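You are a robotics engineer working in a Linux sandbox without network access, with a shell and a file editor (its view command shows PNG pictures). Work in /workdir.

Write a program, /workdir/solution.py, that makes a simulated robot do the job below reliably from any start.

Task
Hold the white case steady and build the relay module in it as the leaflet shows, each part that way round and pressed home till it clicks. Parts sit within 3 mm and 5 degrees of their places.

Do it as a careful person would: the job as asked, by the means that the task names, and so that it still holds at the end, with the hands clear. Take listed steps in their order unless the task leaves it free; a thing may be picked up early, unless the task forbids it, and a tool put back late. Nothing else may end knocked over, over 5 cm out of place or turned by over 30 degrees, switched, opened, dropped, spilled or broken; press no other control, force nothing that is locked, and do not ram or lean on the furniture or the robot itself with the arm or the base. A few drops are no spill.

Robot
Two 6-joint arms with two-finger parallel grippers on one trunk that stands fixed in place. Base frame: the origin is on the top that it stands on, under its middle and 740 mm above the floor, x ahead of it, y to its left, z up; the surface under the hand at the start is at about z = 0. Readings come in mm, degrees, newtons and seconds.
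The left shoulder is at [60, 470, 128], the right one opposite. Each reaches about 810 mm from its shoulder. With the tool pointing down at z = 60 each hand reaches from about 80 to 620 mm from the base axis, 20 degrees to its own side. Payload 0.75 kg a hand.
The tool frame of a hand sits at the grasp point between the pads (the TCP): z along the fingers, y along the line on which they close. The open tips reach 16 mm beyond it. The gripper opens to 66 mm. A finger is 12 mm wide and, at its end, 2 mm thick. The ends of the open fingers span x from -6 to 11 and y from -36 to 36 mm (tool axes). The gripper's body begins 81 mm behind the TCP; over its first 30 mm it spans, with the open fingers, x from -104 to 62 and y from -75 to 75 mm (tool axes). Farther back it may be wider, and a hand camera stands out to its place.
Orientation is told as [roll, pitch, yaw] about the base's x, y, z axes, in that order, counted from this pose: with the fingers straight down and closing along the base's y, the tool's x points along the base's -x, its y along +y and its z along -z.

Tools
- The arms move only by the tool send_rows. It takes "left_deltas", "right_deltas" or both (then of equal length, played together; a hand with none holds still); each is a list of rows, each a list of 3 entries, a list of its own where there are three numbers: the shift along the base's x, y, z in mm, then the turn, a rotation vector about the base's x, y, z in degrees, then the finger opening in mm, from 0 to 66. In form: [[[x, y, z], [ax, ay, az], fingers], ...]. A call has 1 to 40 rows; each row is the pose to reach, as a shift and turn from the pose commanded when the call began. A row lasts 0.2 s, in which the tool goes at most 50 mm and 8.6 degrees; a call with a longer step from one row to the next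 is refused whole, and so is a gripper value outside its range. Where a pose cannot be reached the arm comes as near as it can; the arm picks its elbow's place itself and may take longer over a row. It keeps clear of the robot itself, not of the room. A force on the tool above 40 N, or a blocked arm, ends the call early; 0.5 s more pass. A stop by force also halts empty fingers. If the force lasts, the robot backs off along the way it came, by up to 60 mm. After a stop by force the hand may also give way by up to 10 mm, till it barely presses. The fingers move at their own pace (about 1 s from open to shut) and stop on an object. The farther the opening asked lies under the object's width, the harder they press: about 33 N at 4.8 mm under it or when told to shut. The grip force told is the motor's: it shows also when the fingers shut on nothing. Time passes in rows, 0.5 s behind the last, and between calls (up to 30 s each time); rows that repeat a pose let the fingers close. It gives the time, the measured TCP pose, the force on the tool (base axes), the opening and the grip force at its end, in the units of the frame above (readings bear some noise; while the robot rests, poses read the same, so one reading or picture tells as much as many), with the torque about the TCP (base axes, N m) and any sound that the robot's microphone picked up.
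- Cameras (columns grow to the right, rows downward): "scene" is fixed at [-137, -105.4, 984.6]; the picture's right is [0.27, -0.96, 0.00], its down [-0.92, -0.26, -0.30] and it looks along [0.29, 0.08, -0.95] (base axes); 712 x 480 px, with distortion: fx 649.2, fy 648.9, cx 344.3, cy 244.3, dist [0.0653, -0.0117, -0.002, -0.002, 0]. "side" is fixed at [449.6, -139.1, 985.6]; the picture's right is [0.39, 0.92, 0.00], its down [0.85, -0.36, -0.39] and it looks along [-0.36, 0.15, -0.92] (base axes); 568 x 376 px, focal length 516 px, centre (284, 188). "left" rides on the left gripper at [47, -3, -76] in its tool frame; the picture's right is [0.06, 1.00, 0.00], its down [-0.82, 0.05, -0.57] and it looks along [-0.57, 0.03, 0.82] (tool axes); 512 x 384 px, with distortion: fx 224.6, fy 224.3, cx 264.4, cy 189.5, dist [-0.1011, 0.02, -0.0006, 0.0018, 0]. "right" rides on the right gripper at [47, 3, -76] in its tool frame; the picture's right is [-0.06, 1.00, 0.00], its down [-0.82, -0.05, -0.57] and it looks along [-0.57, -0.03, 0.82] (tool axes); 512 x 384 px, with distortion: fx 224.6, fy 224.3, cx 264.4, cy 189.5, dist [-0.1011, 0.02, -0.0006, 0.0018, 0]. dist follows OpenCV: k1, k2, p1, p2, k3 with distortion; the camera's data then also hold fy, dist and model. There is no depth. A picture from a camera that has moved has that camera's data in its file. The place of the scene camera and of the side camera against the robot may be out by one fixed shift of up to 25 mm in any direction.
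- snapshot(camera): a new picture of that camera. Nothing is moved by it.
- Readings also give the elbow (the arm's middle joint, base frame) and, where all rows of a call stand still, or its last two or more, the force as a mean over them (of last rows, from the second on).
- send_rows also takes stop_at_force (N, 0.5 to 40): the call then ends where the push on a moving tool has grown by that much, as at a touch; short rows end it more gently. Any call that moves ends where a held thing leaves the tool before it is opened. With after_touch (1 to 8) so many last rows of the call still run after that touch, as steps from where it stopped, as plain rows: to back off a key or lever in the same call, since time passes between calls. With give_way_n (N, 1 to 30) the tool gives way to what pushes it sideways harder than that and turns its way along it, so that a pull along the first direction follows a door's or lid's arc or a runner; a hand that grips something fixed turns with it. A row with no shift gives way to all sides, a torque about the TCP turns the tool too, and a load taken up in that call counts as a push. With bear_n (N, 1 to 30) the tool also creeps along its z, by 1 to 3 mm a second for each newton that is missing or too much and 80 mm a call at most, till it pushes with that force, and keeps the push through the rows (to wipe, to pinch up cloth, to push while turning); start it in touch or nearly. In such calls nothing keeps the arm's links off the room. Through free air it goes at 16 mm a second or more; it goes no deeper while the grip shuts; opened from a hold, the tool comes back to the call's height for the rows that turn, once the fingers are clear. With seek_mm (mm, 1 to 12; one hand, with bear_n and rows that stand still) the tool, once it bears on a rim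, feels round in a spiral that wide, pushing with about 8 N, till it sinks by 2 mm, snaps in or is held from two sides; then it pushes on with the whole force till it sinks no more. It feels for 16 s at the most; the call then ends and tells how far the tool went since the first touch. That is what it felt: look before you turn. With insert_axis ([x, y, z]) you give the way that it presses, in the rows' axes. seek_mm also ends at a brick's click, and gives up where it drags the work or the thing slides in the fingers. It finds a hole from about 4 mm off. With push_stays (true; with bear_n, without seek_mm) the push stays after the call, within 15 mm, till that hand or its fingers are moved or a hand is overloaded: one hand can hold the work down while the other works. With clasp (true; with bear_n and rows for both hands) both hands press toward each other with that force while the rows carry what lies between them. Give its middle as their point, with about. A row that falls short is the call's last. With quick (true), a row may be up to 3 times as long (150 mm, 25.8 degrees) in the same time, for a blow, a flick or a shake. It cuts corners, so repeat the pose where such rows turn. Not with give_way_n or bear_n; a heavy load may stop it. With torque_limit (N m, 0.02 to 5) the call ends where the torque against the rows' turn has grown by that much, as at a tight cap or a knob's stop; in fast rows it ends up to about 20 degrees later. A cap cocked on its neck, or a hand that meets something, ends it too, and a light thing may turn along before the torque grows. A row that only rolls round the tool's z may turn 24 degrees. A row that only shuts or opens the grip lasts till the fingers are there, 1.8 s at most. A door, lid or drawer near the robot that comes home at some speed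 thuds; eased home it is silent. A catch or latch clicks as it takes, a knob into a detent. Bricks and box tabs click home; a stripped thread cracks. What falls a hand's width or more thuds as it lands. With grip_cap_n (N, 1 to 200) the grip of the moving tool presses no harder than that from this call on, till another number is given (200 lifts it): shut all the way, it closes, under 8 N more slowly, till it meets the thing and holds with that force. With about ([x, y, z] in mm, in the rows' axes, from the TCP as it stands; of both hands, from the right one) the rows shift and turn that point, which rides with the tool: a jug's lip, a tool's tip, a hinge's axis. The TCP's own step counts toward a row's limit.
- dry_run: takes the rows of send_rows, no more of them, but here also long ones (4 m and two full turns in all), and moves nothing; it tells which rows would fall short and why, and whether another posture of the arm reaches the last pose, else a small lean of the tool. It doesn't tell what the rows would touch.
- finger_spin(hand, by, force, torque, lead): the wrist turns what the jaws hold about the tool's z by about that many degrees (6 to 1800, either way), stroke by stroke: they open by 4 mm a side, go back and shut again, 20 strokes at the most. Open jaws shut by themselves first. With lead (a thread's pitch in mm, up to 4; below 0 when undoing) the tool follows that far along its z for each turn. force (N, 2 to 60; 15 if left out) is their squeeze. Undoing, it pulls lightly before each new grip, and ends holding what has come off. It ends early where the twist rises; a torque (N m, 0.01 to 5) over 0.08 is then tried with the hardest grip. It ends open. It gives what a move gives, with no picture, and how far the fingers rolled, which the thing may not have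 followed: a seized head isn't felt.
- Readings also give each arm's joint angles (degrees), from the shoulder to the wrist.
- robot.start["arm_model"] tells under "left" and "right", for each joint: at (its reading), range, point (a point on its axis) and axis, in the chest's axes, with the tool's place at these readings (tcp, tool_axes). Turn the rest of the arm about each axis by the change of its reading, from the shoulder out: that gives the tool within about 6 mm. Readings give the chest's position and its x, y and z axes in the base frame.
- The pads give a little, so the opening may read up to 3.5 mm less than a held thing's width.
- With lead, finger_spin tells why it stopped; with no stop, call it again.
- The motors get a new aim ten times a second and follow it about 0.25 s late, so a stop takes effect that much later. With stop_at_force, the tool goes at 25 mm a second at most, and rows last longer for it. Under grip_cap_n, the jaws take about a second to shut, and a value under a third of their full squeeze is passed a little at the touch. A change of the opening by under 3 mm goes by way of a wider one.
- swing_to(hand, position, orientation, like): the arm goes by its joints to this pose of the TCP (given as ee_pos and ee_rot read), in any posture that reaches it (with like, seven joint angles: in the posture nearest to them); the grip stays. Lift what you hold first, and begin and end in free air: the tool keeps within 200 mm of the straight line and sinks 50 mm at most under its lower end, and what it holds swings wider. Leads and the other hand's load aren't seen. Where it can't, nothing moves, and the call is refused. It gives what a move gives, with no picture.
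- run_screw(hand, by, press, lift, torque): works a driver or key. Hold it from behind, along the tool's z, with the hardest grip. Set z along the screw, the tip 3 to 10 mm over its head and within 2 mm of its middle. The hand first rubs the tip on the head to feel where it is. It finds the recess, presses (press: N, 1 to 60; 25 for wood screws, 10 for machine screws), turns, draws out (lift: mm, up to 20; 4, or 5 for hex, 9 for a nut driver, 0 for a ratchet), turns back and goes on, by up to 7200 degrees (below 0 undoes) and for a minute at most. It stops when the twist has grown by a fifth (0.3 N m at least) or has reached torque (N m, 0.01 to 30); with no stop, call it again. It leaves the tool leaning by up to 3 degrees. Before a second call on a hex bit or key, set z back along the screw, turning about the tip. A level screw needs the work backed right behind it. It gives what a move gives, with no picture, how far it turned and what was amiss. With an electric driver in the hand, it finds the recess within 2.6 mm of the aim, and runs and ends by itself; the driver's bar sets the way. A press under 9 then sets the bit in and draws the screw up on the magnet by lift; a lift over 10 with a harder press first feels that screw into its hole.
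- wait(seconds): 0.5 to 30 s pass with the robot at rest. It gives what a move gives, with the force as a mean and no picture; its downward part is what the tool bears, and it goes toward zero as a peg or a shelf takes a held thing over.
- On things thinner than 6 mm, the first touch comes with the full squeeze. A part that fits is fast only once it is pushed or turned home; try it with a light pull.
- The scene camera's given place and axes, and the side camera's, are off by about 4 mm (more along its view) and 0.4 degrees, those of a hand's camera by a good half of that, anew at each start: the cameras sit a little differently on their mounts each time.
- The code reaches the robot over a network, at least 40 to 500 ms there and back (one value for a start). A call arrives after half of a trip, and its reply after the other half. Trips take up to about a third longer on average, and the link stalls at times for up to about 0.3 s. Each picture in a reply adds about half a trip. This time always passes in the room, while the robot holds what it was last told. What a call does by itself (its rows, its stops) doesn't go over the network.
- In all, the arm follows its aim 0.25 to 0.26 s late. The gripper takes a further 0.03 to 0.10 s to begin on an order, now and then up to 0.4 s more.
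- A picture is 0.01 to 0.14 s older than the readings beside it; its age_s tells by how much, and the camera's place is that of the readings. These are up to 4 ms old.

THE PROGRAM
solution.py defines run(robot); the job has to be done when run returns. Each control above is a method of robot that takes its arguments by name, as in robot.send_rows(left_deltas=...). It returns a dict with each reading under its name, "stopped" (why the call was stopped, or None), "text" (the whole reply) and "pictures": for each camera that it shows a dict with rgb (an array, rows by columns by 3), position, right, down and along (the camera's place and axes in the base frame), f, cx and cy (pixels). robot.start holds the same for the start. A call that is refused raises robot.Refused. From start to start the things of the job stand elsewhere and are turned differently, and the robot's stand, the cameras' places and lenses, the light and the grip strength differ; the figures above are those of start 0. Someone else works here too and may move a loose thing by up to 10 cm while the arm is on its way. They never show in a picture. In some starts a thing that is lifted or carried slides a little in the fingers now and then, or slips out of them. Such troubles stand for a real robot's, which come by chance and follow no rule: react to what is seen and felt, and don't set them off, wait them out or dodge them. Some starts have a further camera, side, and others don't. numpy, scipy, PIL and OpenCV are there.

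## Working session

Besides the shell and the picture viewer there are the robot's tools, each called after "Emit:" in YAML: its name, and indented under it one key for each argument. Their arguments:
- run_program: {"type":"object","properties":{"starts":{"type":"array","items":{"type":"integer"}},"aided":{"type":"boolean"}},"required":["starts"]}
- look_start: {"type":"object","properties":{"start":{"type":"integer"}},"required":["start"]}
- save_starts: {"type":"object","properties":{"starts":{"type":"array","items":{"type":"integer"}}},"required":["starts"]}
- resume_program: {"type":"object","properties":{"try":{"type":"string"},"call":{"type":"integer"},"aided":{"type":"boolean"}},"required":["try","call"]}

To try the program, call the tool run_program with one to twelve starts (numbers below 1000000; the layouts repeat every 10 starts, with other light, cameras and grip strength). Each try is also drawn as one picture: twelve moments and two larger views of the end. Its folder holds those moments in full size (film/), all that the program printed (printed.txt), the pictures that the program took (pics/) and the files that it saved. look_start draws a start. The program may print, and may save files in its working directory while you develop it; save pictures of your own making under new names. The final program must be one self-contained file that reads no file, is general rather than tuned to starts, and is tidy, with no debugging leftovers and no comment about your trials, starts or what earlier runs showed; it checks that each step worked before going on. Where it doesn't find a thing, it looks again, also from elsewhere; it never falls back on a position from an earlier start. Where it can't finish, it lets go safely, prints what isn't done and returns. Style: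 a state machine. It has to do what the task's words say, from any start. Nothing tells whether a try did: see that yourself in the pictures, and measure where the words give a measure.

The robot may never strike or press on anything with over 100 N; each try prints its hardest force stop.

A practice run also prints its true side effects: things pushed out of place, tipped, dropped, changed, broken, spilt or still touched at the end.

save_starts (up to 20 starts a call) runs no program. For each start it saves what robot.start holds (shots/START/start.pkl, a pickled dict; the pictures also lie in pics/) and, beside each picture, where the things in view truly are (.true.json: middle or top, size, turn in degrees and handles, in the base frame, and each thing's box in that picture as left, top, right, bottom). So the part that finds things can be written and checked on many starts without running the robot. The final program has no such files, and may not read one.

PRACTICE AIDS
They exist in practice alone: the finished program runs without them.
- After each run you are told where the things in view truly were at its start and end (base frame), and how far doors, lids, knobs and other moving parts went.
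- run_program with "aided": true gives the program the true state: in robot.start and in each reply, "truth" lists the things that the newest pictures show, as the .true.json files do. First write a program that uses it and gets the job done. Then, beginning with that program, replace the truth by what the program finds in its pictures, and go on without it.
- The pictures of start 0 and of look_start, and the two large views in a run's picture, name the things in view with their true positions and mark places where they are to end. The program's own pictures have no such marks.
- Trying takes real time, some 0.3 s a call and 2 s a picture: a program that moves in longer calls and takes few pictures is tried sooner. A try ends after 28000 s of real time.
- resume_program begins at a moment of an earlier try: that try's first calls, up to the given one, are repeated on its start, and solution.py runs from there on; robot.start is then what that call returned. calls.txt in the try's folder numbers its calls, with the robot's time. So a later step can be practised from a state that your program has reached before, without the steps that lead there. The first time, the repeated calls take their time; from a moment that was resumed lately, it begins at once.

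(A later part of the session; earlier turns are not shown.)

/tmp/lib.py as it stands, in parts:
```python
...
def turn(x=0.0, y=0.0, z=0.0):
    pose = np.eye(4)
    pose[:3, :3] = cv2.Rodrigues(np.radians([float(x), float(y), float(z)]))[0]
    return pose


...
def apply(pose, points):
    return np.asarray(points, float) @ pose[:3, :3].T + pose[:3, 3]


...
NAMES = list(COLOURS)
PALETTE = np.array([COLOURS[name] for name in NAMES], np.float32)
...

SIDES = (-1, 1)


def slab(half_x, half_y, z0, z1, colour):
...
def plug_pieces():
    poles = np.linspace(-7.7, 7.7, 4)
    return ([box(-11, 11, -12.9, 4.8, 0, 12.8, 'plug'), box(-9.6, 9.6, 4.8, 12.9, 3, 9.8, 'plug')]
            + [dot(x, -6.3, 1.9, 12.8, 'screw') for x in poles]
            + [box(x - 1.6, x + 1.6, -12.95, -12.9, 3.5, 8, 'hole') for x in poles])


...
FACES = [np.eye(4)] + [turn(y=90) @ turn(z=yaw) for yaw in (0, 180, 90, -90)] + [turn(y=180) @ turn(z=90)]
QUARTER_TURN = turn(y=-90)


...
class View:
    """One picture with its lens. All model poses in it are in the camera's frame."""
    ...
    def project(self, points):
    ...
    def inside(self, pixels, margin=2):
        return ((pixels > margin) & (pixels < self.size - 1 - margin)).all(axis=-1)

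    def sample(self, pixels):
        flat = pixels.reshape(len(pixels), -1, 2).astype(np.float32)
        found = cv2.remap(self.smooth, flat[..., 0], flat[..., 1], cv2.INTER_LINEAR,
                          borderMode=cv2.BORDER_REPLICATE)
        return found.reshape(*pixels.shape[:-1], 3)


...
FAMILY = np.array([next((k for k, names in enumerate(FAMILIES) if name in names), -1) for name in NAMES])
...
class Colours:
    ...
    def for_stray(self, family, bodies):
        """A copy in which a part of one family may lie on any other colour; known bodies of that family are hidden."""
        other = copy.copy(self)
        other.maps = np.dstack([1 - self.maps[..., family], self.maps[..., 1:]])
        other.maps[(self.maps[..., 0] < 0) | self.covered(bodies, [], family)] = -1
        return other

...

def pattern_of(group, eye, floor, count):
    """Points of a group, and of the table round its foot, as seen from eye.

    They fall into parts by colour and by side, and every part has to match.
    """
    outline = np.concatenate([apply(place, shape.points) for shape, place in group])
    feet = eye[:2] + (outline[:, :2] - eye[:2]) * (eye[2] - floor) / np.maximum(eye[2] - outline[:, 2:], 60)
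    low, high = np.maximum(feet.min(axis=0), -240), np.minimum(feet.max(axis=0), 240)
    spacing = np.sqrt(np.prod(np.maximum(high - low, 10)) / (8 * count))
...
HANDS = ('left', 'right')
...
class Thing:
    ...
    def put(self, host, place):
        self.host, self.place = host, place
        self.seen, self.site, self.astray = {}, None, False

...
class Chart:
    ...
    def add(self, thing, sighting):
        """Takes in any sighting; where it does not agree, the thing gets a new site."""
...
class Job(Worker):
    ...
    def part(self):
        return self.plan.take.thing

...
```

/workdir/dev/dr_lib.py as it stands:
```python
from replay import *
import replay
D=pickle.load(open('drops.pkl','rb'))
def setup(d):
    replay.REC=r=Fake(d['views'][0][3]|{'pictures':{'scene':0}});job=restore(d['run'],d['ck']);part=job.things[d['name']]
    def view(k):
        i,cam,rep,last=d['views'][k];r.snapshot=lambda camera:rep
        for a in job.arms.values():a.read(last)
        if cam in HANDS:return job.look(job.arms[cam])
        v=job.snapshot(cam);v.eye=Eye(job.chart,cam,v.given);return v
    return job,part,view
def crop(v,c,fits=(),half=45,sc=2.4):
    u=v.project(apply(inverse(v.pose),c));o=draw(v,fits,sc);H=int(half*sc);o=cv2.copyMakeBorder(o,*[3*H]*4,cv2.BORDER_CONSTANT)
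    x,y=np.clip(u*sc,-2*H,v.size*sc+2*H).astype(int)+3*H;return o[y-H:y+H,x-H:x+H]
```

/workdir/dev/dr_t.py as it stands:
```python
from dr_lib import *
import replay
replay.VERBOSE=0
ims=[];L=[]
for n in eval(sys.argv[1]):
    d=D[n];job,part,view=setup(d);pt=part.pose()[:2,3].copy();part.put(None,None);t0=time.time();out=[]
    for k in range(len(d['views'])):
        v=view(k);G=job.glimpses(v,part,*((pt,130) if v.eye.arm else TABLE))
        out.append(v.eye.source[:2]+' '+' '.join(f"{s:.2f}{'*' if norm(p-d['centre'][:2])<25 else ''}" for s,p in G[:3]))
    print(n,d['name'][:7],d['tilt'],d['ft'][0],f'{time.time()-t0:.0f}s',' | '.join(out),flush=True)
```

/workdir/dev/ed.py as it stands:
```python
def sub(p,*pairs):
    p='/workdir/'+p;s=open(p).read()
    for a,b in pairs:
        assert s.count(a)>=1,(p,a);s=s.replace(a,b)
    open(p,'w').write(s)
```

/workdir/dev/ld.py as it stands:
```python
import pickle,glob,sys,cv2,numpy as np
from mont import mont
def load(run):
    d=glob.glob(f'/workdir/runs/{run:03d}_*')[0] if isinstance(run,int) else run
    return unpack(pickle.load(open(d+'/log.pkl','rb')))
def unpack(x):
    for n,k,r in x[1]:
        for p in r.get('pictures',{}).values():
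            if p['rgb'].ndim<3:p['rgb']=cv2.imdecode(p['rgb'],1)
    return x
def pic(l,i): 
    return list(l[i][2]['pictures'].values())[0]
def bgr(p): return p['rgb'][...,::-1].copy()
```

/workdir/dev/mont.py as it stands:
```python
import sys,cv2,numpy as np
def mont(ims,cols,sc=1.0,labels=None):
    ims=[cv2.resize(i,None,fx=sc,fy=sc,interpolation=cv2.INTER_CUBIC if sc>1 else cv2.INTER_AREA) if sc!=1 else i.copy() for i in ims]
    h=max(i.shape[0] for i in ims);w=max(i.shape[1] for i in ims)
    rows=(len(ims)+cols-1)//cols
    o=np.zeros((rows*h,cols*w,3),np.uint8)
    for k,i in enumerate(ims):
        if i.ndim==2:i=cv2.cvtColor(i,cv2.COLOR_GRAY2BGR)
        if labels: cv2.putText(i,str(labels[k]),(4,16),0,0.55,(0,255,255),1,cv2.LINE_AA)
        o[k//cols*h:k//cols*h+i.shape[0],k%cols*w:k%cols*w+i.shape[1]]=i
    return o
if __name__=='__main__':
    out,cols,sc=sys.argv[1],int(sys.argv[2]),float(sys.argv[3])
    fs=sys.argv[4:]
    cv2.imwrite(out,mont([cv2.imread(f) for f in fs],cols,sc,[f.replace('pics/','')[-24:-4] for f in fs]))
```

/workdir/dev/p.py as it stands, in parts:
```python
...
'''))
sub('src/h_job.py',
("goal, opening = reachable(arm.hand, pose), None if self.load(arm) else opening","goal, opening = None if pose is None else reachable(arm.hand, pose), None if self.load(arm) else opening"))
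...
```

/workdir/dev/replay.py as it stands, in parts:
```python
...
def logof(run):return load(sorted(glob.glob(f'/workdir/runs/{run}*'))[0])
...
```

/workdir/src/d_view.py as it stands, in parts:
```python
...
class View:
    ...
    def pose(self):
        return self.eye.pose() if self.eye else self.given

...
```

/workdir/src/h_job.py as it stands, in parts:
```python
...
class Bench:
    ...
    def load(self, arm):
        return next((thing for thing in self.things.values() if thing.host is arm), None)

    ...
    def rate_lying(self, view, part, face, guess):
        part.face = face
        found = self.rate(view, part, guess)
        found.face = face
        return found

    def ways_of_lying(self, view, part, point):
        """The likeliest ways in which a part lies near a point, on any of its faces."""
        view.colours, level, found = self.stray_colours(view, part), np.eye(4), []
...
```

View /workdir/v/a.png

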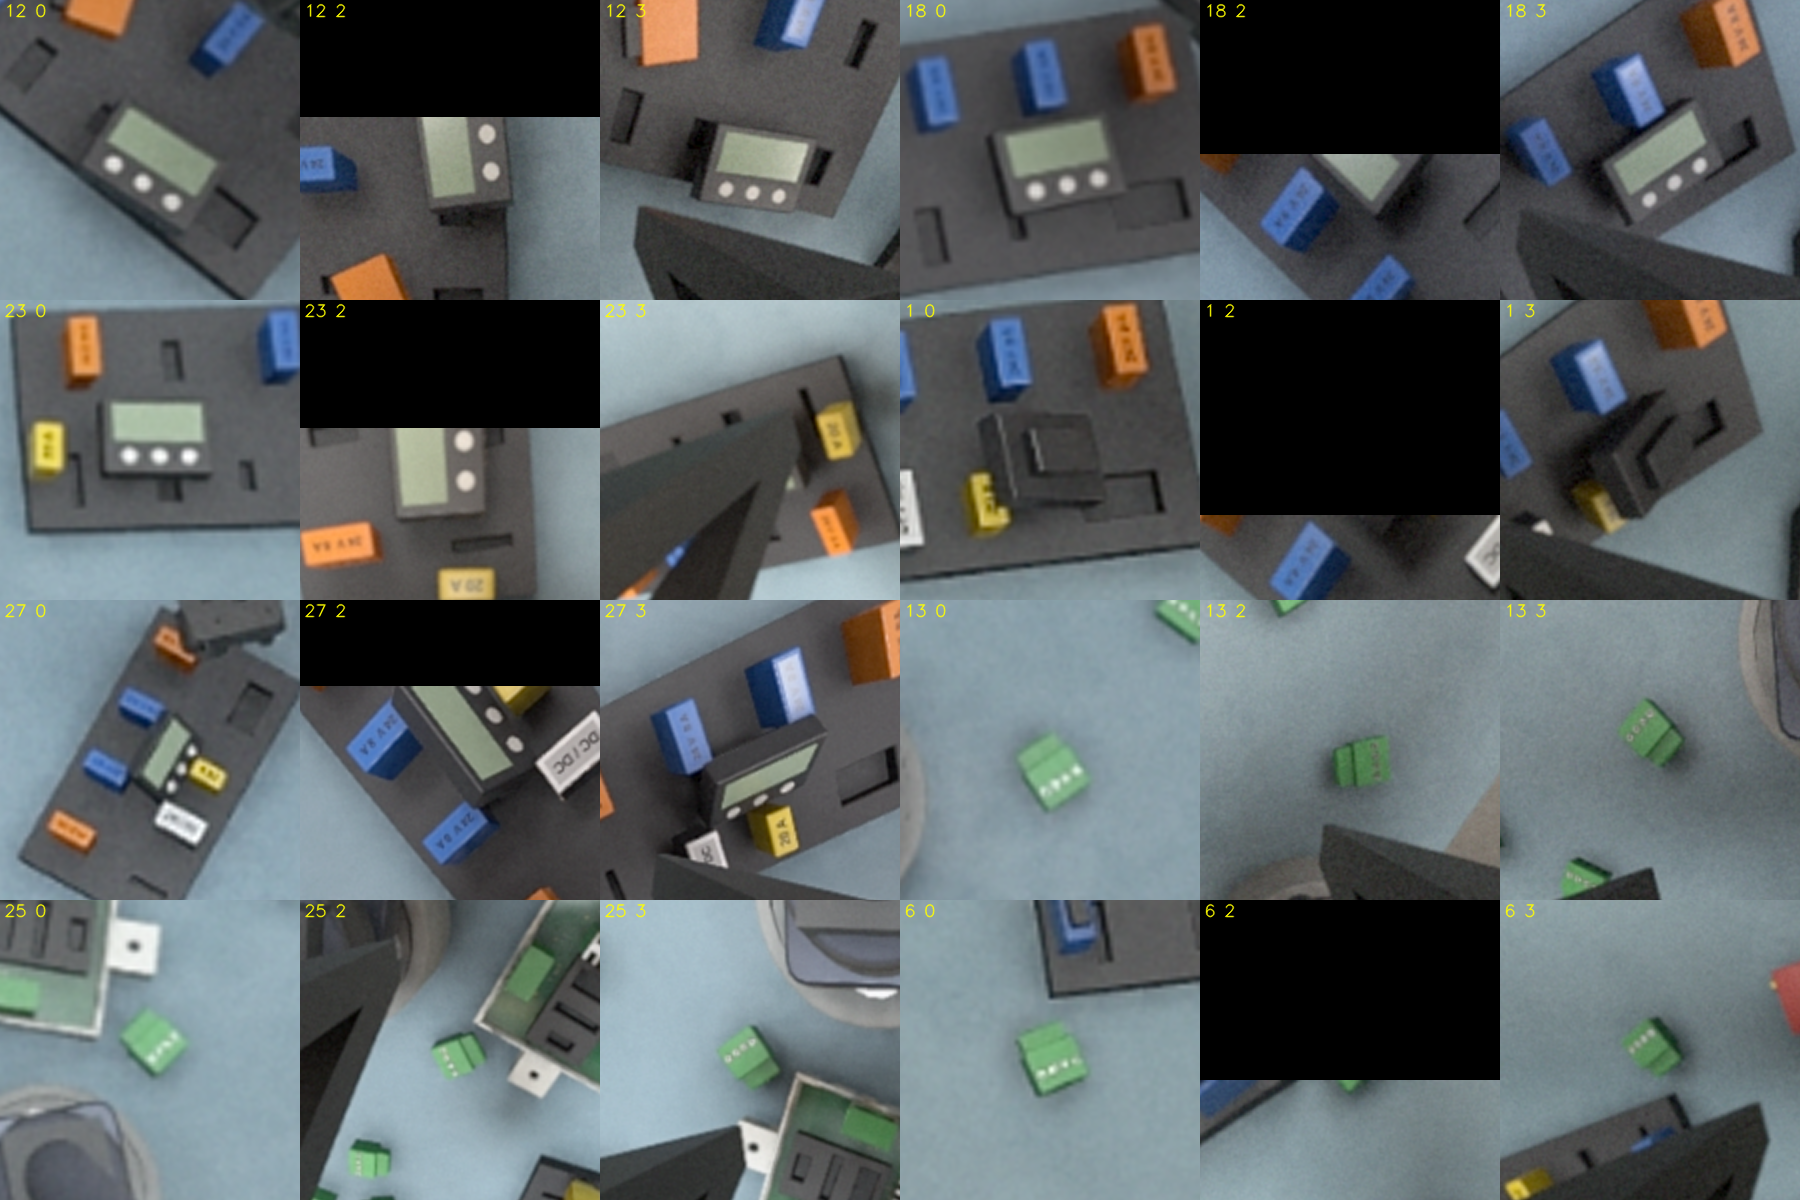

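```bash
cd /workdir/dev; timeout 300 python dr_t.py "[12,18,23,1,27]"; cat > q.py <<'E'
from dr_lib import *
import replay
replay.VERBOSE=0
for n in eval(sys.argv[1]):
    d=D[n];job,part,view=setup(d);pt=part.pose()[:2,3].copy();part.put(None,None)
    for k in (2,3):
        v=view(k);W=job.ways_of_lying(v,part,d['centre'][:2])
        print(n,d['name'],k,[(w.face,round(float(w.quality),2),round(float(w.support),2)) for w in W])
E
timeout 200 python q.py "[12,18,23,13,25,6]"; grep -n "screw\|screen" ../src/b_solid.py; sed -n 95,203p ../src/d_view.py
```

```text
12 display 0 12.0 11s sc 0.83 0.76 | si 0.83* 0.81* | ri 0.72 0.68 | ri 0.73 0.64
18 display 0 12.0 9s sc 0.78 0.77 | si 0.90 0.89 | ri 0.76 0.76 | ri 0.70 0.66
23 display 0 12.0 11s sc 0.82 0.79 | si 0.85* 0.82 | ri 0.67 0.67* | ri 0.60 0.53
1 display 152 12.0 11s sc 0.81 0.80 | si 0.75 0.72* | ri 0.76 0.75 | ri 0.73 0.68
27 display 47 7.0 10s sc 0.84 0.80 | si 0.76 0.72 | ri 0.79 0.70* | ri 0.72 0.68*
12 display 2 [(5, 0.22, 0.29), (5, 0.21, 0.28), (5, 0.21, 0.25), (5, 0.2, 0.24), (4, 0.19, 0.31)]
12 display 3 [(0, 0.49, 0.76), (0, 0.24, 0.4), (5, 0.23, 0.32), (5, 0.22, 0.32), (5, 0.19, 0.28)]
18 display 2 [(0, 0.46, 0.55), (0, 0.42, 0.52), (0, 0.35, 0.45), (2, 0.35, 0.45), (0, 0.33, 0.47)]
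18 display 3 [(0, 0.23, 0.35), (5, 0.23, 0.37), (5, 0.2, 0.29), (0, 0.2, 0.36), (5, 0.2, 0.29)]
23 display 2 [(3, 0.41, 0.49), (4, 0.38, 0.42), (5, 0.32, 0.43), (3, 0.32, 0.46), (2, 0.3, 0.39)]
23 display 3 [(1, 0.4, 0.47), (2, 0.33, 0.41), (0, 0.33, 0.43), (1, 0.33, 0.42), (2, 0.32, 0.38)]
13 plug 1 2 [(5, 0.84, 0.92), (0, 0.82, 0.9), (5, 0.62, 0.71), (0, 0.5, 0.58), (2, 0.41, 0.55)]
13 plug 1 3 [(0, 0.82, 0.89), (5, 0.72, 0.82), (5, 0.6, 0.68), (0, 0.52, 0.6), (5, 0.46, 0.59)]
25 plug 1 2 [(5, 0.85, 0.94), (0, 0.84, 0.93), (0, 0.65, 0.76), (5, 0.64, 0.74), (2, 0.41, 0.56)]
25 plug 1 3 [(0, 0.83, 0.92), (5, 0.81, 0.91), (5, 0.63, 0.75), (0, 0.62, 0.72), (5, 0.46, 0.6)]
6 plug 1 2 [(2, 0.44, 0.78), (3, 0.43, 0.73), (5, 0.37, 0.6), (0, 0.36, 0.69), (1, 0.32, 0.56)]
6 plug 1 3 [(5, 0.82, 0.94), (0, 0.74, 0.83), (5, 0.64, 0.74), (2, 0.6, 0.7), (0, 0.52, 0.63)]
12:    'gold': (200, 160, 70), 'black': (48, 47, 52), 'screen': (150, 178, 145),
13:    'plug': (74, 165, 84), 'screw': (150, 150, 150), 'finger': (30, 31, 33),
        towards = view.project(seen + 0.1 * self.across @ pose[:3, :3].T) - self.pixels
        self.normals *= np.sign((towards * self.normals).sum(axis=1))[:, None]
        offsets, taps = np.arange(-reach - 2, reach + 3), np.linspace(-0.75, 0.75, 5)
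        grid = (self.pixels[:, None, None] + self.normals[:, None, None] * offsets[:, None, None]
                + span[:, None, None] * taps[:, None])
        profile = view.sample(grid).mean(axis=2)
        rise = profile[:, 2:] - profile[:, :-2]
        relative = rise / ((profile[:, 2:] + profile[:, :-2]) / 2 + 25)
        brightness = self.contrast.mean(axis=1)
        hue = self.contrast - brightness[:, None]
        sure = np.where(self.same, 0.0, np.clip(np.abs(brightness) / 0.5, 0, 1))
        light = relative.mean(axis=2) * np.where(brightness < 0, -1, 1)[:, None]
        wrong_way = np.where(self.same, 0.7, 0.6 - 1.1 * sure)[:, None]
        tint = (relative * unit(hue)[:, None]).sum(axis=2)
        tinted = np.clip(np.linalg.norm(hue, axis=1) / 0.3, 0, 1)[:, None]
        response = (np.where(light > 0, light, -light * wrong_way) * (1 - 0.6 * tinted * (1 - sure[:, None]))
                    + 1.5 * tinted * tint)
        peak = (response[:, 1:-1] > response[:, :-2]) & (response[:, 1:-1] >= response[:, 2:])
        strength = np.clip((response[:, 1:-1] - 0.02) / 0.12, 0, 1) * view.inside(grid[:, 2:-2, 2], 1)
        rival = cv2.dilate(response.astype(np.float32), np.ones((1, 9), np.uint8))[:, 1:-1]
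        self.peaks = strength * peak * np.clip(response[:, 1:-1] / np.maximum(rival, 1e-6), 0, 1)
        steepest = summit(np.linalg.norm(rise, axis=2), 1.5)
        self.spots = offsets[2:-2] + np.where(np.abs(steepest) < 1.3, steepest, summit(response))
        self.reach = reach

    def offsets(self, view, pose):
        return ((view.project(apply(pose, self.points)) - self.pixels) * self.normals).sum(axis=1)

    def slopes(self, view, pose, pivot):
        """Change of each offset with a twist of the group about a frame of its own."""
        base = self.offsets(view, pose)
        nudged = [pose @ pivot @ from_twist(0.01 * axis) @ inverse(pivot) for axis in np.eye(6)]
        return base, np.stack([self.offsets(view, p) - base for p in nudged], axis=1) / 0.01

    def match(self, offsets, blur):
        """For each length, the residual to the edges found near it, and a weight."""
        gaps = self.spots - offsets[:, None]
        odds = self.peaks * np.exp(-0.5 * (gaps / blur) ** 2)
        total = odds.sum(axis=1)
        return (odds * gaps).sum(axis=1) / (total + 1e-9), total / (total + 0.25)


def summit(values, limit=0.5):
    """Sub-sample place of the top of a parabola through each three neighbours."""
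    curve = 2 * values[:, 1:-1] - values[:, :-2] - values[:, 2:]
    place = 0.5 * (values[:, 2:] - values[:, :-2]) / np.maximum(curve, 1e-6)
    return np.where(curve > 0, np.clip(place, -limit, limit), limit)


@dataclass
class Fit:
    pose: np.ndarray           # in the camera's frame
    support: float = 0.0       # how much of the model's edges the picture shows
    count: int = 0             # lengths of edge in sight
    seen: np.ndarray = None    # in the base frame
    quality: float = 0.0       # by edges and colours together
    in_sight: float = 0.0      # the share of its colours that nothing hides
    lead: float = 0.0          # in quality, over the other ways round
    face: int = 0              # that the thing lies on


def fit(view, group, guess, doubt, others=(), pivot=None, up=None, reach=10, is_held=False):
    """Refines the pose of a rigid group of bodies in the camera's frame.

    doubt: how far off the guess may be (mm and degrees, in the pivot's axes).
    is_held: whether edges that are seen against a finger count too.
    """
    pivot = shift(*group[0][0].middle) if pivot is None else pivot
    up = guess[:3, 2] if up is None else up
    doubt, twist = np.array(doubt, float), np.zeros(6)

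    def posed(values):
        return guess @ pivot @ from_twist(values) @ inverse(pivot)

    rounds = ((reach, (2.5, 1.8, 1.4)), (5, (1.4, 1.1, 0.9)), (3, (0.9, 0.8, 0.8)))
    for number, (span, blurs) in enumerate(rounds):
        if number < 2:
            edges = Edges(view, group, posed(twist), others, up, is_held)
            if len(edges.points) < 8:
                return Fit(guess)
            worth = edges.worth
        edges.measure(view, posed(twist), span)
        if number == 0 and reach > 4:
            twist = best_start(edges, edges.slopes(view, guess, pivot)[1], doubt, worth)
        for blur in blurs:
            offsets, slopes = edges.slopes(view, posed(twist), pivot)
            residual, weight = edges.match(offsets, blur)
            weighted = slopes.T * (weight * worth)
            information = weighted @ slopes + np.diag(doubt ** -2.0)
            twist = twist + np.linalg.solve(information, weighted @ residual - twist / doubt ** 2)
    _, weight = edges.match(edges.offsets(view, posed(twist)), 0.8)
    return Fit(posed(twist), float(weight @ worth / worth.sum() / 0.8), len(worth))


def best_start(edges, slopes, doubt, worth):
    """The twist that lays most edges on the picture's, by sampling ever nearer the best ones."""
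    random = np.random.default_rng(0)
    rows = np.arange(len(worth))[:, None]
    field = np.pad(edges.peaks, ((0, 0), (1, 1))).astype(np.float32)
    best, scale = np.zeros((1, 6)), 1.0
    for count, width in ((2500, 1.6), (900, 1.3), (500, 1.0)):
        trials = np.r_[best, best[random.integers(len(best), size=count)]
                       + random.normal(size=(count, 6)) * doubt * scale]
        soft = np.minimum(cv2.GaussianBlur(field, (9, 1), width) * 2.5 * width, 1) * worth[:, None]
        soft[:, [0, -1]] = 0
        columns = np.clip(np.rint(slopes @ trials.T).astype(int) + edges.reach + 1, 0, field.shape[1] - 1)
        score = soft[rows, columns].sum(axis=0) / worth.sum() - 0.004 * ((trials / doubt) ** 2).sum(axis=1)
        best, scale = trials[np.argsort(-score)[:12]], scale * 0.35
    return best[0]
```

```bash
cd /workdir/dev; sed -n 1,94p ../src/d_view.py; sed -n 1,115p ../src/b_solid.py; cat search_test.py
```

```text
# ----------------------------------------------------------------------------
# Seeing: fitting a model's edges to a picture gives its pose in the camera.
# ----------------------------------------------------------------------------


class View:
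    """One picture with its lens. All model poses in it are in the camera's frame."""

    def __init__(self, picture):
        self.rgb = np.asarray(picture['rgb'], np.float32)
        self.smooth = cv2.GaussianBlur(self.rgb, (0, 0), 0.7)
        self.size = np.array(self.rgb.shape[1::-1])
        self.focal = np.array([picture['f'], picture.get('fy', picture['f'])])
        self.centre = np.array([picture['cx'], picture['cy']])
        self.dist = np.array(picture.get('dist', np.zeros(5)), float)
        axes = np.array([picture['right'], picture['down'], picture['along']], float).T
        self.given = shift(*picture['position'])
        self.given[:3, :3] = Rotation.from_matrix(axes).as_matrix()
        self.eye, self.fingers, self.colours = None, [], None

    @property
    def pose(self):
        return self.eye.pose() if self.eye else self.given

    def project(self, points):
        depth = np.maximum(points[..., 2], 1.0)
        x, y = points[..., 0] / depth, points[..., 1] / depth
        k1, k2, p1, p2, k3 = self.dist[:5]
        r2 = np.minimum(x * x + y * y, 4.0)
        gain = 1 + r2 * (k1 + r2 * (k2 + r2 * k3))
        u = x * gain + 2 * p1 * x * y + p2 * (r2 + 2 * x * x)
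        v = y * gain + 2 * p2 * x * y + p1 * (r2 + 2 * y * y)
        return np.stack([u, v], axis=-1) * self.focal + self.centre

    def inside(self, pixels, margin=2):
        return ((pixels > margin) & (pixels < self.size - 1 - margin)).all(axis=-1)

    def sample(self, pixels):
        flat = pixels.reshape(len(pixels), -1, 2).astype(np.float32)
        found = cv2.remap(self.smooth, flat[..., 0], flat[..., 1], cv2.INTER_LINEAR,
                          borderMode=cv2.BORDER_REPLICATE)
        return found.reshape(*pixels.shape[:-1], 3)


def crowding(middles, spans):
    """How many of the lengths lie on top of each one in the picture, itself included."""
    ways, apart = unit(spans), middles - middles[:, None]
    along = np.abs((apart * ways[:, None]).sum(axis=2))
    across = np.abs(apart[..., 0] * ways[:, 1:] - apart[..., 1] * ways[:, :1])
    overlap = np.clip(1 - along / np.linalg.norm(spans, axis=1), 0, 1)
    return (overlap * np.exp(-0.5 * (across / 1.5) ** 2) * (np.abs(ways @ ways.T) > 0.97)).sum(axis=1)


class Edges:
    """The lengths of edge that a group of bodies should show, and the contrast across each."""

    def __init__(self, view, group, pose, others, up, is_held=False):
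        bodies = [(shape, pose @ place) for shape, place in group] + list(others)
        points = np.concatenate([apply(place, shape.points) for shape, place in group])
        halves = np.concatenate([shape.halves @ place[:3, :3].T for shape, place in group])
        seen, half = apply(pose, points), halves @ pose[:3, :3].T
        span = view.project(seen + half) - view.project(seen - half)
        keep = np.flatnonzero(view.inside(view.project(seen), 4) & (seen[:, 2] > 20)
                              & (np.linalg.norm(span, axis=1) > 1.5))
        distance = np.linalg.norm(seen[keep], axis=1)
        keep = keep[cast(bodies + view.fingers, np.zeros(3), unit(seen[keep]))[0] > distance - 0.6]
        rays, across = unit(seen[keep]), unit(np.cross(seen[keep], half[keep]))
        rays = np.r_[rays + across * 1.3 / view.focal[0], rays - across * 1.3 / view.focal[0]]
        depth, colour, normal = cast(bodies + view.fingers, np.zeros(3), rays)
        level = np.where(normal.any(axis=1), np.abs(normal @ up), 1.0)
        shade = np.log(PALETTE[colour] * (SIDE_SHADE + (1 - SIDE_SHADE) * level)[:, None] + 15)
        n = len(keep)
        contrast = shade[:n] - shade[n:]
        same = colour[:n] == colour[n:]
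        height = (rays * normal).sum(axis=1) * np.minimum(depth, 1e4)
        flat = same & ((normal[:n] * normal[n:]).sum(axis=1) > 0.9) & (np.abs(height[:n] - height[n:]) < 2)
        own = NAMES.index('finger') in group[0][0].colours
        at_finger = (colour[:n] == NAMES.index('finger')) | (colour[n:] == NAMES.index('finger'))
        good = ~flat & (~same if own else ~at_finger | (is_held & (np.abs(contrast).max(axis=1) > 1)))
        keep = keep[good]
        self.points, self.halves = points[keep], halves[keep]
        self.across = across[good] @ pose[:3, :3]
        shiny = colour == NAMES.index('silver')
        self.contrast, self.same = contrast[good], (same | shiny[:n] | shiny[n:])[good]
        self.worth = (np.clip(np.linalg.norm(span[keep], axis=1) / 8, 0.3, 1) * np.where(self.same, 0.5, 1)
                      / crowding(view.project(seen[keep]), span[keep]))
        self.pixels = self.normals = self.peaks = self.spots = self.reach = None

    def measure(self, view, pose, reach):
        """Samples the picture across each length: how much each offset looks like that edge."""
        seen, half = apply(pose, self.points), self.halves @ pose[:3, :3].T
        self.pixels = view.project(seen)
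        span = (view.project(seen + half) - view.project(seen - half)) / 2
        self.normals = unit(span)[:, ::-1] * [1, -1]
# ----------------------------------------------------------------------------
# Solid models: convex pieces with a colour each, which rays can be cast at.
# ----------------------------------------------------------------------------

COLOURS = {
    'table': (122, 154, 178), 'white': (228, 228, 226), 'key': (222, 70, 56),
    'pcb': (44, 106, 62), 'header': (74, 160, 80), 'socket': (60, 58, 62),
    'hole': (30, 30, 32), 'fins': (215, 215, 220), 'hood': (184, 186, 192),
    'band': (44, 96, 186), 'ink': (55, 55, 58), 'tray': (62, 61, 66),
    'orange': (226, 122, 38), 'blue': (44, 86, 180), 'silver': (175, 176, 182),
    'red': (170, 40, 36), 'yellow': (216, 184, 40), 'label': (225, 225, 228),
    'gold': (200, 160, 70), 'black': (48, 47, 52), 'screen': (150, 178, 145),
    'plug': (74, 165, 84), 'screw': (150, 150, 150), 'finger': (30, 31, 33),
}
NAMES = list(COLOURS)
PALETTE = np.array([COLOURS[name] for name in NAMES], np.float32)
SIDE_SHADE = 0.62
MAX_PLANES = 12


def prism(outline, z0, z1, colour):
    """A convex, counter-clockwise outline raised from z0 to z1."""
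    outline = np.array(outline, float)
    after = np.roll(outline, -1, axis=0)
    normals = (after - outline)[:, ::-1] * [1, -1]
    normals /= np.linalg.norm(normals, axis=1, keepdims=True)
    planes = [[0, 0, 1, z1], [0, 0, -1, -z0]]
    planes += [[n[0], n[1], 0, n @ p] for n, p in zip(normals, outline)]
    edges = [[[*p, z1], [*q, z1]] for p, q in zip(outline, after)]
    if z1 - z0 > 0.5:
        edges += [[[*p, z0], [*q, z0]] for p, q in zip(outline, after)]
        edges += [[[*p, z0], [*p, z1]] for p in outline]
    return np.array(planes, float), np.array(edges, float), colour


def box(x0, x1, y0, y1, z0, z1, colour):
    (x0, x1), (y0, y1) = sorted((x0, x1)), sorted((y0, y1))
    return prism([(x0, y0), (x1, y0), (x1, y1), (x0, y1)], z0, z1, colour)


def patch(x0, x1, y0, y1, z, colour):
    return box(x0, x1, y0, y1, z, z + 0.05, colour)


def dot(x, y, radius, z, colour):
    angles = np.radians(np.arange(8) * 45 + 22.5)
    return prism(np.c_[x + radius * np.cos(angles), y + radius * np.sin(angles)], z, z + 0.05, colour)


def loft(first, second, colour):
    """The convex body between two rings of as many corners."""
    first, second = np.array(first, float), np.array(second, float)
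    planes = np.unique((ConvexHull(np.r_[first, second]).equations * [1, 1, 1, -1]).round(5), axis=0)
    edges = np.stack([np.r_[first, second, first],
                      np.r_[np.roll(first, 1, axis=0), np.roll(second, 1, axis=0), second]], axis=1)
    return planes, edges, colour


class Shape:
    """Convex pieces, with their edges cut into short lengths."""

    def __init__(self, pieces, spacing=5.0):
        self.pieces, self.spacing = pieces, spacing
        self.planes = np.zeros((len(pieces), MAX_PLANES, 4), np.float32)
        self.planes[:, :, 3] = 1
        for k, (planes, _, _) in enumerate(pieces):
            self.planes[k, :len(planes)] = planes
        self.colours = np.array([NAMES.index(colour) for _, _, colour in pieces])
        edges = np.concatenate([edges for _, edges, _ in pieces])
        spans = edges[:, 1] - edges[:, 0]
        counts = np.maximum(1, np.round(np.linalg.norm(spans, axis=1) / spacing)).astype(int)
        edge_of = np.repeat(np.arange(len(counts)), counts)
        along = np.concatenate([(np.arange(n) + 0.5) / n for n in counts])
        self.points = edges[edge_of, 0] + spans[edge_of] * along[:, None]
        self.halves = (spans / counts[:, None] / 2)[edge_of]
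        self.low, self.high = edges.min(axis=(0, 1)), edges.max(axis=(0, 1))
        self.middle = (self.low + self.high) / 2

    def moved(self, pose):
        def moved_planes(planes):
            normals = planes[:, :3] @ pose[:3, :3].T
            return np.c_[normals, planes[:, 3] + normals @ pose[:3, 3]]

        return Shape([(moved_planes(planes), apply(pose, edges), colour) for planes, edges, colour in self.pieces],
                     self.spacing)


def cast(bodies, origin, rays):
    """First hits of rays on (shape, pose) pairs: depth, colour number and normal."""
    depth = np.full(len(rays), np.inf, np.float32)
    colour = np.full(len(rays), NAMES.index('table'))
    normal = np.zeros((len(rays), 3), np.float32)
    for shape, pose in bodies:
        start = apply(inverse(pose), origin).astype(np.float32)
        local = (rays @ pose[:3, :3]).astype(np.float32) + np.float32(1e-9)
        low, high = (shape.low - 0.1 - start) / local, (shape.high + 0.1 - start) / local
        near = np.flatnonzero(np.minimum(low, high).max(axis=1) < np.maximum(low, high).min(axis=1))
        if not len(near):
            continue
        planes = shape.planes.transpose(1, 0, 2)
        slope = planes[:, :, :3] @ local[near].T + np.float32(1e-12)
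        reach = (planes[:, :, 3] - planes[:, :, :3] @ start)[:, :, None] / slope
        entries = np.where(slope < 0, reach, -np.inf)
        enter, leave = entries.max(axis=0), np.where(slope > 0, reach, np.inf).min(axis=0)
        enter = np.where((enter < leave) & (enter > 0), enter, np.inf)
        piece, index = enter.argmin(axis=0), np.arange(len(near))
        closer = enter[piece, index] < depth[near]
        piece, index = piece[closer], index[closer]
        face = entries[:, piece, index].argmax(axis=0)
        depth[near[index]] = enter[piece, index]
        colour[near[index]] = shape.colours[piece]
        normal[near[index]] = shape.planes[piece, face, :3] @ pose[:3, :3].T
    return depth, colour, normal


import pickle,glob,json,time,sys
exec(open('/tmp/lib.py').read())
from mont import mont
def all_truth(st):
    T={}
    for f in glob.glob(f'/workdir/shots/{st}/pics/*.true.json')+glob.glob(f'/workdir/shots/{(st+10)%20}/pics/*.true.json'):
        for t in json.load(open(f))['things']:
            if not any(u['name']==t['name'] and norm(np.subtract(u['centre'],t['centre']))<8 for u in T.values()):T[len(T)]=t
    return list(T.values())
class R:pass
def job_of(st):
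    r=R();r.start=pickle.load(open(f'/workdir/shots/{st}/start.pkl','rb'));job=Job(r);from_truth(job,all_truth(st));return r,job
if __name__=='__main__':
  for st in map(int,sys.argv[1:]):
    r,job=job_of(st)
    for cam in('scene','side'):
        if cam not in r.start['pictures']:continue
        v=View(r.start['pictures'][cam]);t0=time.time();C=Colours(v,(),np.concatenate([POST_BALLS,BASE_BALLS]+[arm_balls(h,a.joints,hand_balls(66)) for h,a in job.arms.items()]));out=[]
        for k in('case','board','hood','tray','leaflet'):
            th=job.things[k];P=th.pose();G=job.group(th)
            c=candidates(C,G,shift(z=REST_HEIGHT.get(k,0)),(150,0) if k!='leaflet' else (450,0),(220,380) if k!='leaflet' else (170,220),np.arange(0,360,12.) if k!='leaflet' else np.arange(-132,-47,6.),3)
            e=[step_between(P,p) for s,p in c]
            out.append(f"{k[:4]} "+(f"{c[0][0]:.2f}/{c[1][0]:.2f} {e[0][0]:.0f},{e[0][1]:.0f},{e[0][5]:.0f}" if c else '-'))
        print(st,cam,' | '.join(out),f'{time.time()-t0:.1f}s',flush=True)
```

```bash
cd /workdir/dev; cat > q.py <<'E'
from dr_lib import *
import replay
replay.VERBOSE=0
def logs_of(view):
    logs = np.log(cv2.GaussianBlur(view.rgb, (0, 0), 0.8) + 8)
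    red, green = logs[..., 0] - logs[..., 2], logs[..., 1] - logs[..., 2]
    table = (red > -0.7) & (red < -0.14) & (green > -0.33) & (green < -0.02) & (logs[..., 2] > 4.4)
    if table.mean() > 0.02:
        logs += np.log(PALETTE[0] + 8) - np.median(logs[table], axis=0)
    return np.dstack([logs.mean(axis=2) - np.log(PALETTE[0] + 8).mean(),logs[..., 0] - logs[..., 2], logs[..., 1] - logs[..., ::2].mean(axis=2)])
np.set_printoptions(precision=2)
for run in ['047_start8%d'%k for k in range(10)]+['046_start7%d'%k for k in range(0,10,2)]:
    s,l=logof(run);N=pickle.load(open(f'/workdir/runs/{run}/notes.pkl','rb'));out=[];seen=set();sc=[]
    for n in N:
        if n['support']<.7 or n['held']:continue
        cam=l[n['call']][1].get('camera');p=l[n['call']][2]['pictures'].get(cam)
        if n['kind']=='tray' and cam not in seen:
            p=dict(p);p['rgb']=cv2.imdecode(p['rgb'],1) if p['rgb'].ndim<3 else p['rgb'];v=View(p);u=v.project(apply(n['pose'],[67,-24,24]))
            if v.inside(u,5):seen.add(cam);out.append(f"{cam[:2]} {logs_of(v)[int(u[1]),int(u[0])]}")
        if n['kind']=='plug' and cam in HANDS and len(sc)<40 and n['call'] not in seen and n['support']>.85:
            seen.add(n['call']);p=dict(p);p['rgb']=cv2.imdecode(p['rgb'],1) if p['rgb'].ndim<3 else p['rgb'];v=View(p)
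            P=np.array([[[x,y,12.8] for x in np.linspace(-7.7,7.7,4)] for y in(-6.3,1)]);c=np.log(v.sample(v.project(apply(n['pose'],P)))+8)
            g=(c[...,1]-c[...,::2].mean(axis=-1)).mean(axis=1);sc.append(g[0]/g[1])
    print(run,*out,'screws',np.percentile(sc,[0,50,90,100]),len(sc))
E
timeout 400 python q.py
```

```text
047_start80 sc [ 0.   -0.03  0.15] si [ 0.04 -0.05  0.14] ri [-0.21 -0.02  0.13] screws [0.02 0.11 0.25 0.59] 18
047_start81 sc [0.11 0.   0.12] si [ 0.15 -0.04  0.14] ri [-0.24 -0.    0.12] screws [0.03 0.12 0.29 0.53] 11
047_start82 sc [ 0.03 -0.06  0.09] si [-0.07 -0.02  0.14] ri [-0.1  -0.05  0.12] screws [0.04 0.18 0.33 0.46] 13
047_start83 sc [ 0.01 -0.03  0.14] ri [-0.29 -0.01  0.14] screws [0.05 0.15 0.36 0.44] 7
047_start84 sc [-0.08 -0.02  0.15] si [-0.04 -0.    0.15] ri [-0.25 -0.02  0.14] screws [0.05 0.18 0.44 0.65] 9
047_start85 sc [ 0.1  -0.06  0.12] ri [-0.05 -0.03  0.12] screws [0.03 0.12 0.25 0.33] 6
047_start86 sc [-0.07 -0.02  0.15] ri [-0.26 -0.02  0.15] screws [0.05 0.15 0.27 0.28] 12
047_start87 sc [ 0.07 -0.01  0.14] si [ 0.12 -0.03  0.12] ri [-0.13 -0.02  0.14] screws [0.1  0.15 0.39 0.51] 14
047_start88 sc [-0.07 -0.05  0.14] ri [-0.13 -0.04  0.14] screws [-0.02  0.06  0.18  0.49] 9
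047_start89 sc [-0.13 -0.04  0.14] si [-0.13 -0.04  0.13] ri [-0.1  -0.04  0.13] screws [0.04 0.18 0.31 0.46] 10
046_start70 sc [-0.03 -0.02  0.14] ri [-0.19 -0.01  0.14] screws [-0.01  0.09  0.62  0.87] 17
046_start72 sc [-0.06 -0.03  0.13] ri [ 0.17 -0.08  0.09] screws [0.   0.1  0.27 0.56] 13
046_start74 sc [-0.06 -0.02  0.15] si [-0.04  0.    0.14] ri [-0.22 -0.    0.14] screws [0.02 0.14 0.35 0.49] 11
046_start76 sc [-0.06 -0.03  0.15] si [-0.03  0.01  0.13] ri [-0.15 -0.03  0.14] screws [0.02 0.13 0.29 0.47] 9
046_start78 sc [-0.1  -0.03  0.14] si [-0.1  -0.04  0.13] ri [-0.13 -0.04  0.13] screws [0.07 0.13 0.49 0.58] 9
```

```bash
cd /workdir; python - <<'E'
import sys;sys.path.insert(0,'dev')
from ed import sub
sub('src/d_wsearch.py',("""        other.maps = np.dstack([1 - self.maps[..., family], self.maps[..., 1:]])
""","""        own = self.maps[..., family] * (1 - self.maps[..., FAMILY[NAMES.index('black')]])
        other.maps = np.dstack([1 - own, self.maps[..., 1:]])
        other.maps[..., family] = own
"""),("""def pattern_of(""",'''def shows_screws(view, pose):
    """Whether a plug's top is less green along the row of its screws than beside it."""
    rows = np.array([[[x, y, 12.8] for x in PLUG_POLES] for y in (-6.3, 1.0)])
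    logs = np.log(view.sample(view.project(apply(pose, rows))) + 8)
    at_screws, beside = (logs[..., 1] - logs[..., ::2].mean(axis=2)).mean(axis=1)
    return at_screws < 0.7 * beside


def pattern_of('''))
sub('src/c_models.py',("""    poles = np.linspace(-7.7, 7.7, 4)
""",""),("for x in poles]","for x in PLUG_POLES]"),("SIDES = (-1, 1)\n","SIDES = (-1, 1)\nPLUG_POLES = np.linspace(-7.7, 7.7, 4)\n"))
sub('src/h_job.py',("""        found.face = face
        return found
""","""        found.face = face
        if part.kind == 'plug' and face in (0, UPSIDE_DOWN):
            found.quality *= 1 if shows_screws(view, found.pose @ turn(z=-90 * bool(face))) != bool(face) else 0.7
        return found
"""))
sub('src/c_models.py',("QUARTER_TURN = turn(y=-90)\n","UPSIDE_DOWN, QUARTER_TURN = 5, turn(y=-90)\n"))
E
OUT=/tmp/lib.py sh dev/mkexp.sh; cd dev; timeout 300 python dr_t.py "[12,18,23,1,27,7,19,28,2,14]"; cat > q.py <<'E'
from dr_lib import *
import replay
replay.VERBOSE=0
for n in eval(sys.argv[1]):
    d=D[n];job,part,view=setup(d);pt=part.pose()[:2,3].copy();part.put(None,None)
    for k in (2,3):
        v=view(k);W=job.ways_of_lying(v,part,d['centre'][:2])
        print(n,d['name'],k,[(w.face,round(float(w.quality),2),round(float(w.support),2)) for w in W])
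E
timeout 200 python q.py "[12,18,23,13,25,6,7,19,28]"
```

```text
12 display 0 12.0 13s sc 0.82* 0.79* | si 0.91* 0.80* | ri 0.75* 0.65* | ri 0.78* 0.74*
18 display 0 12.0 10s sc 0.81* 0.73* | si 0.82* 0.77* | ri 0.57* 0.54 | ri 0.77* 0.69*
23 display 0 12.0 10s sc 0.77* 0.70 | si 0.89* 0.80* | ri 0.74* 0.72* | ri 0.54 0.53
1 display 152 12.0 11s sc 0.67 0.61 | si 0.75* 0.72* | ri 0.54 0.50 | ri 0.54 0.54
27 display 47 7.0 13s sc 0.76* 0.72* | si 0.71* 0.67 | ri 0.71* 0.58 | ri 0.74* 0.68*
7 convert 0 0.0 28s sc 0.87* 0.72 0.70 | si 0.74 0.72 0.71 | ri 0.82* 0.79* 0.59* | ri 0.78* 0.65* 0.60*
19 convert 180 0.0 23s sc 0.66 0.66* 0.65 | si 0.70 0.63 0.60 | ri 0.63* 0.58* 0.41 | ri 0.68 0.68* 0.64
28 convert 180 0.0 23s sc 0.82 0.80* 0.75* | si 0.63 0.61 0.58 | ri 0.72 0.58* 0.57 | ri 0.76 0.74 0.68
2 convert 90 0.0 21s sc 0.72 0.65 0.65 | si 0.80* 0.68* 0.66 | ri 0.93* 0.93* 0.79* | ri 0.82* 0.71* 0.64
14 convert 90 0.0 25s sc 0.73* 0.72* 0.69 | si 0.72* 0.65 0.61 | ri 0.92* 0.87* 0.76* | ri 0.67* 0.63* 0.62
12 display 2 [(0, 0.64, 0.75), (5, 0.43, 0.47), (5, 0.43, 0.48), (5, 0.38, 0.4), (5, 0.37, 0.4)]
12 display 3 [(0, 0.54, 0.68), (4, 0.3, 0.36), (3, 0.3, 0.36), (0, 0.3, 0.4), (1, 0.26, 0.32)]
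18 display 2 [(2, 0.33, 0.42), (1, 0.33, 0.42), (2, 0.33, 0.38), (1, 0.32, 0.37), (0, 0.32, 0.46)]
18 display 3 [(0, 0.6, 0.7), (5, 0.46, 0.54), (5, 0.43, 0.53), (5, 0.34, 0.42), (5, 0.34, 0.41)]
23 display 2 [(3, 0.42, 0.46), (5, 0.4, 0.48), (5, 0.38, 0.47), (2, 0.3, 0.32), (1, 0.3, 0.32)]
23 display 3 [(5, 0.44, 0.56), (5, 0.43, 0.56), (5, 0.39, 0.54), (1, 0.37, 0.42), (2, 0.37, 0.42)]
13 plug 1 2 [(0, 0.83, 0.9), (5, 0.59, 0.92), (5, 0.58, 0.68), (2, 0.42, 0.55), (1, 0.39, 0.52)]
13 plug 1 3 [(0, 0.82, 0.89), (5, 0.6, 0.69), (5, 0.57, 0.9), (4, 0.42, 0.57), (4, 0.41, 0.57)]
25 plug 1 2 [(0, 0.8, 0.89), (5, 0.53, 0.64), (5, 0.5, 0.61), (0, 0.44, 0.73), (2, 0.43, 0.58)]
25 plug 1 3 [(0, 0.83, 0.92), (5, 0.64, 0.76), (5, 0.57, 0.92), (5, 0.47, 0.6), (0, 0.43, 0.72)]
6 plug 1 2 [(2, 0.42, 0.78), (0, 0.36, 0.8), (1, 0.3, 0.56), (5, 0.28, 0.46), (5, 0.25, 0.6)]
6 plug 1 3 [(0, 0.74, 0.83), (5, 0.64, 0.74), (2, 0.58, 0.66), (5, 0.58, 0.94), (2, 0.48, 0.57)]
7 converter 2 [(0, 0.39, 0.49), (0, 0.38, 0.49), (3, 0.26, 0.46), (4, 0.26, 0.46), (3, 0.17, 0.34)]
7 converter 3 [(1, 0.34, 0.59), (2, 0.34, 0.59), (0, 0.3, 0.42), (0, 0.29, 0.41), (3, 0.2, 0.37)]
19 converter 2 [(5, 0.37, 0.61), (0, 0.37, 0.58), (0, 0.37, 0.58), (5, 0.35, 0.61), (4, 0.25, 0.44)]
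19 converter 3 [(5, 0.44, 0.67), (5, 0.39, 0.65), (2, 0.27, 0.46), (1, 0.27, 0.46), (0, 0.21, 0.41)]
28 converter 2 [(5, 0.45, 0.66), (5, 0.44, 0.66), (0, 0.27, 0.49), (0, 0.24, 0.48), (4, 0.16, 0.32)]
28 converter 3 [(5, 0.4, 0.7), (5, 0.4, 0.7), (3, 0.21, 0.48), (4, 0.21, 0.48), (1, 0.17, 0.35)]
```

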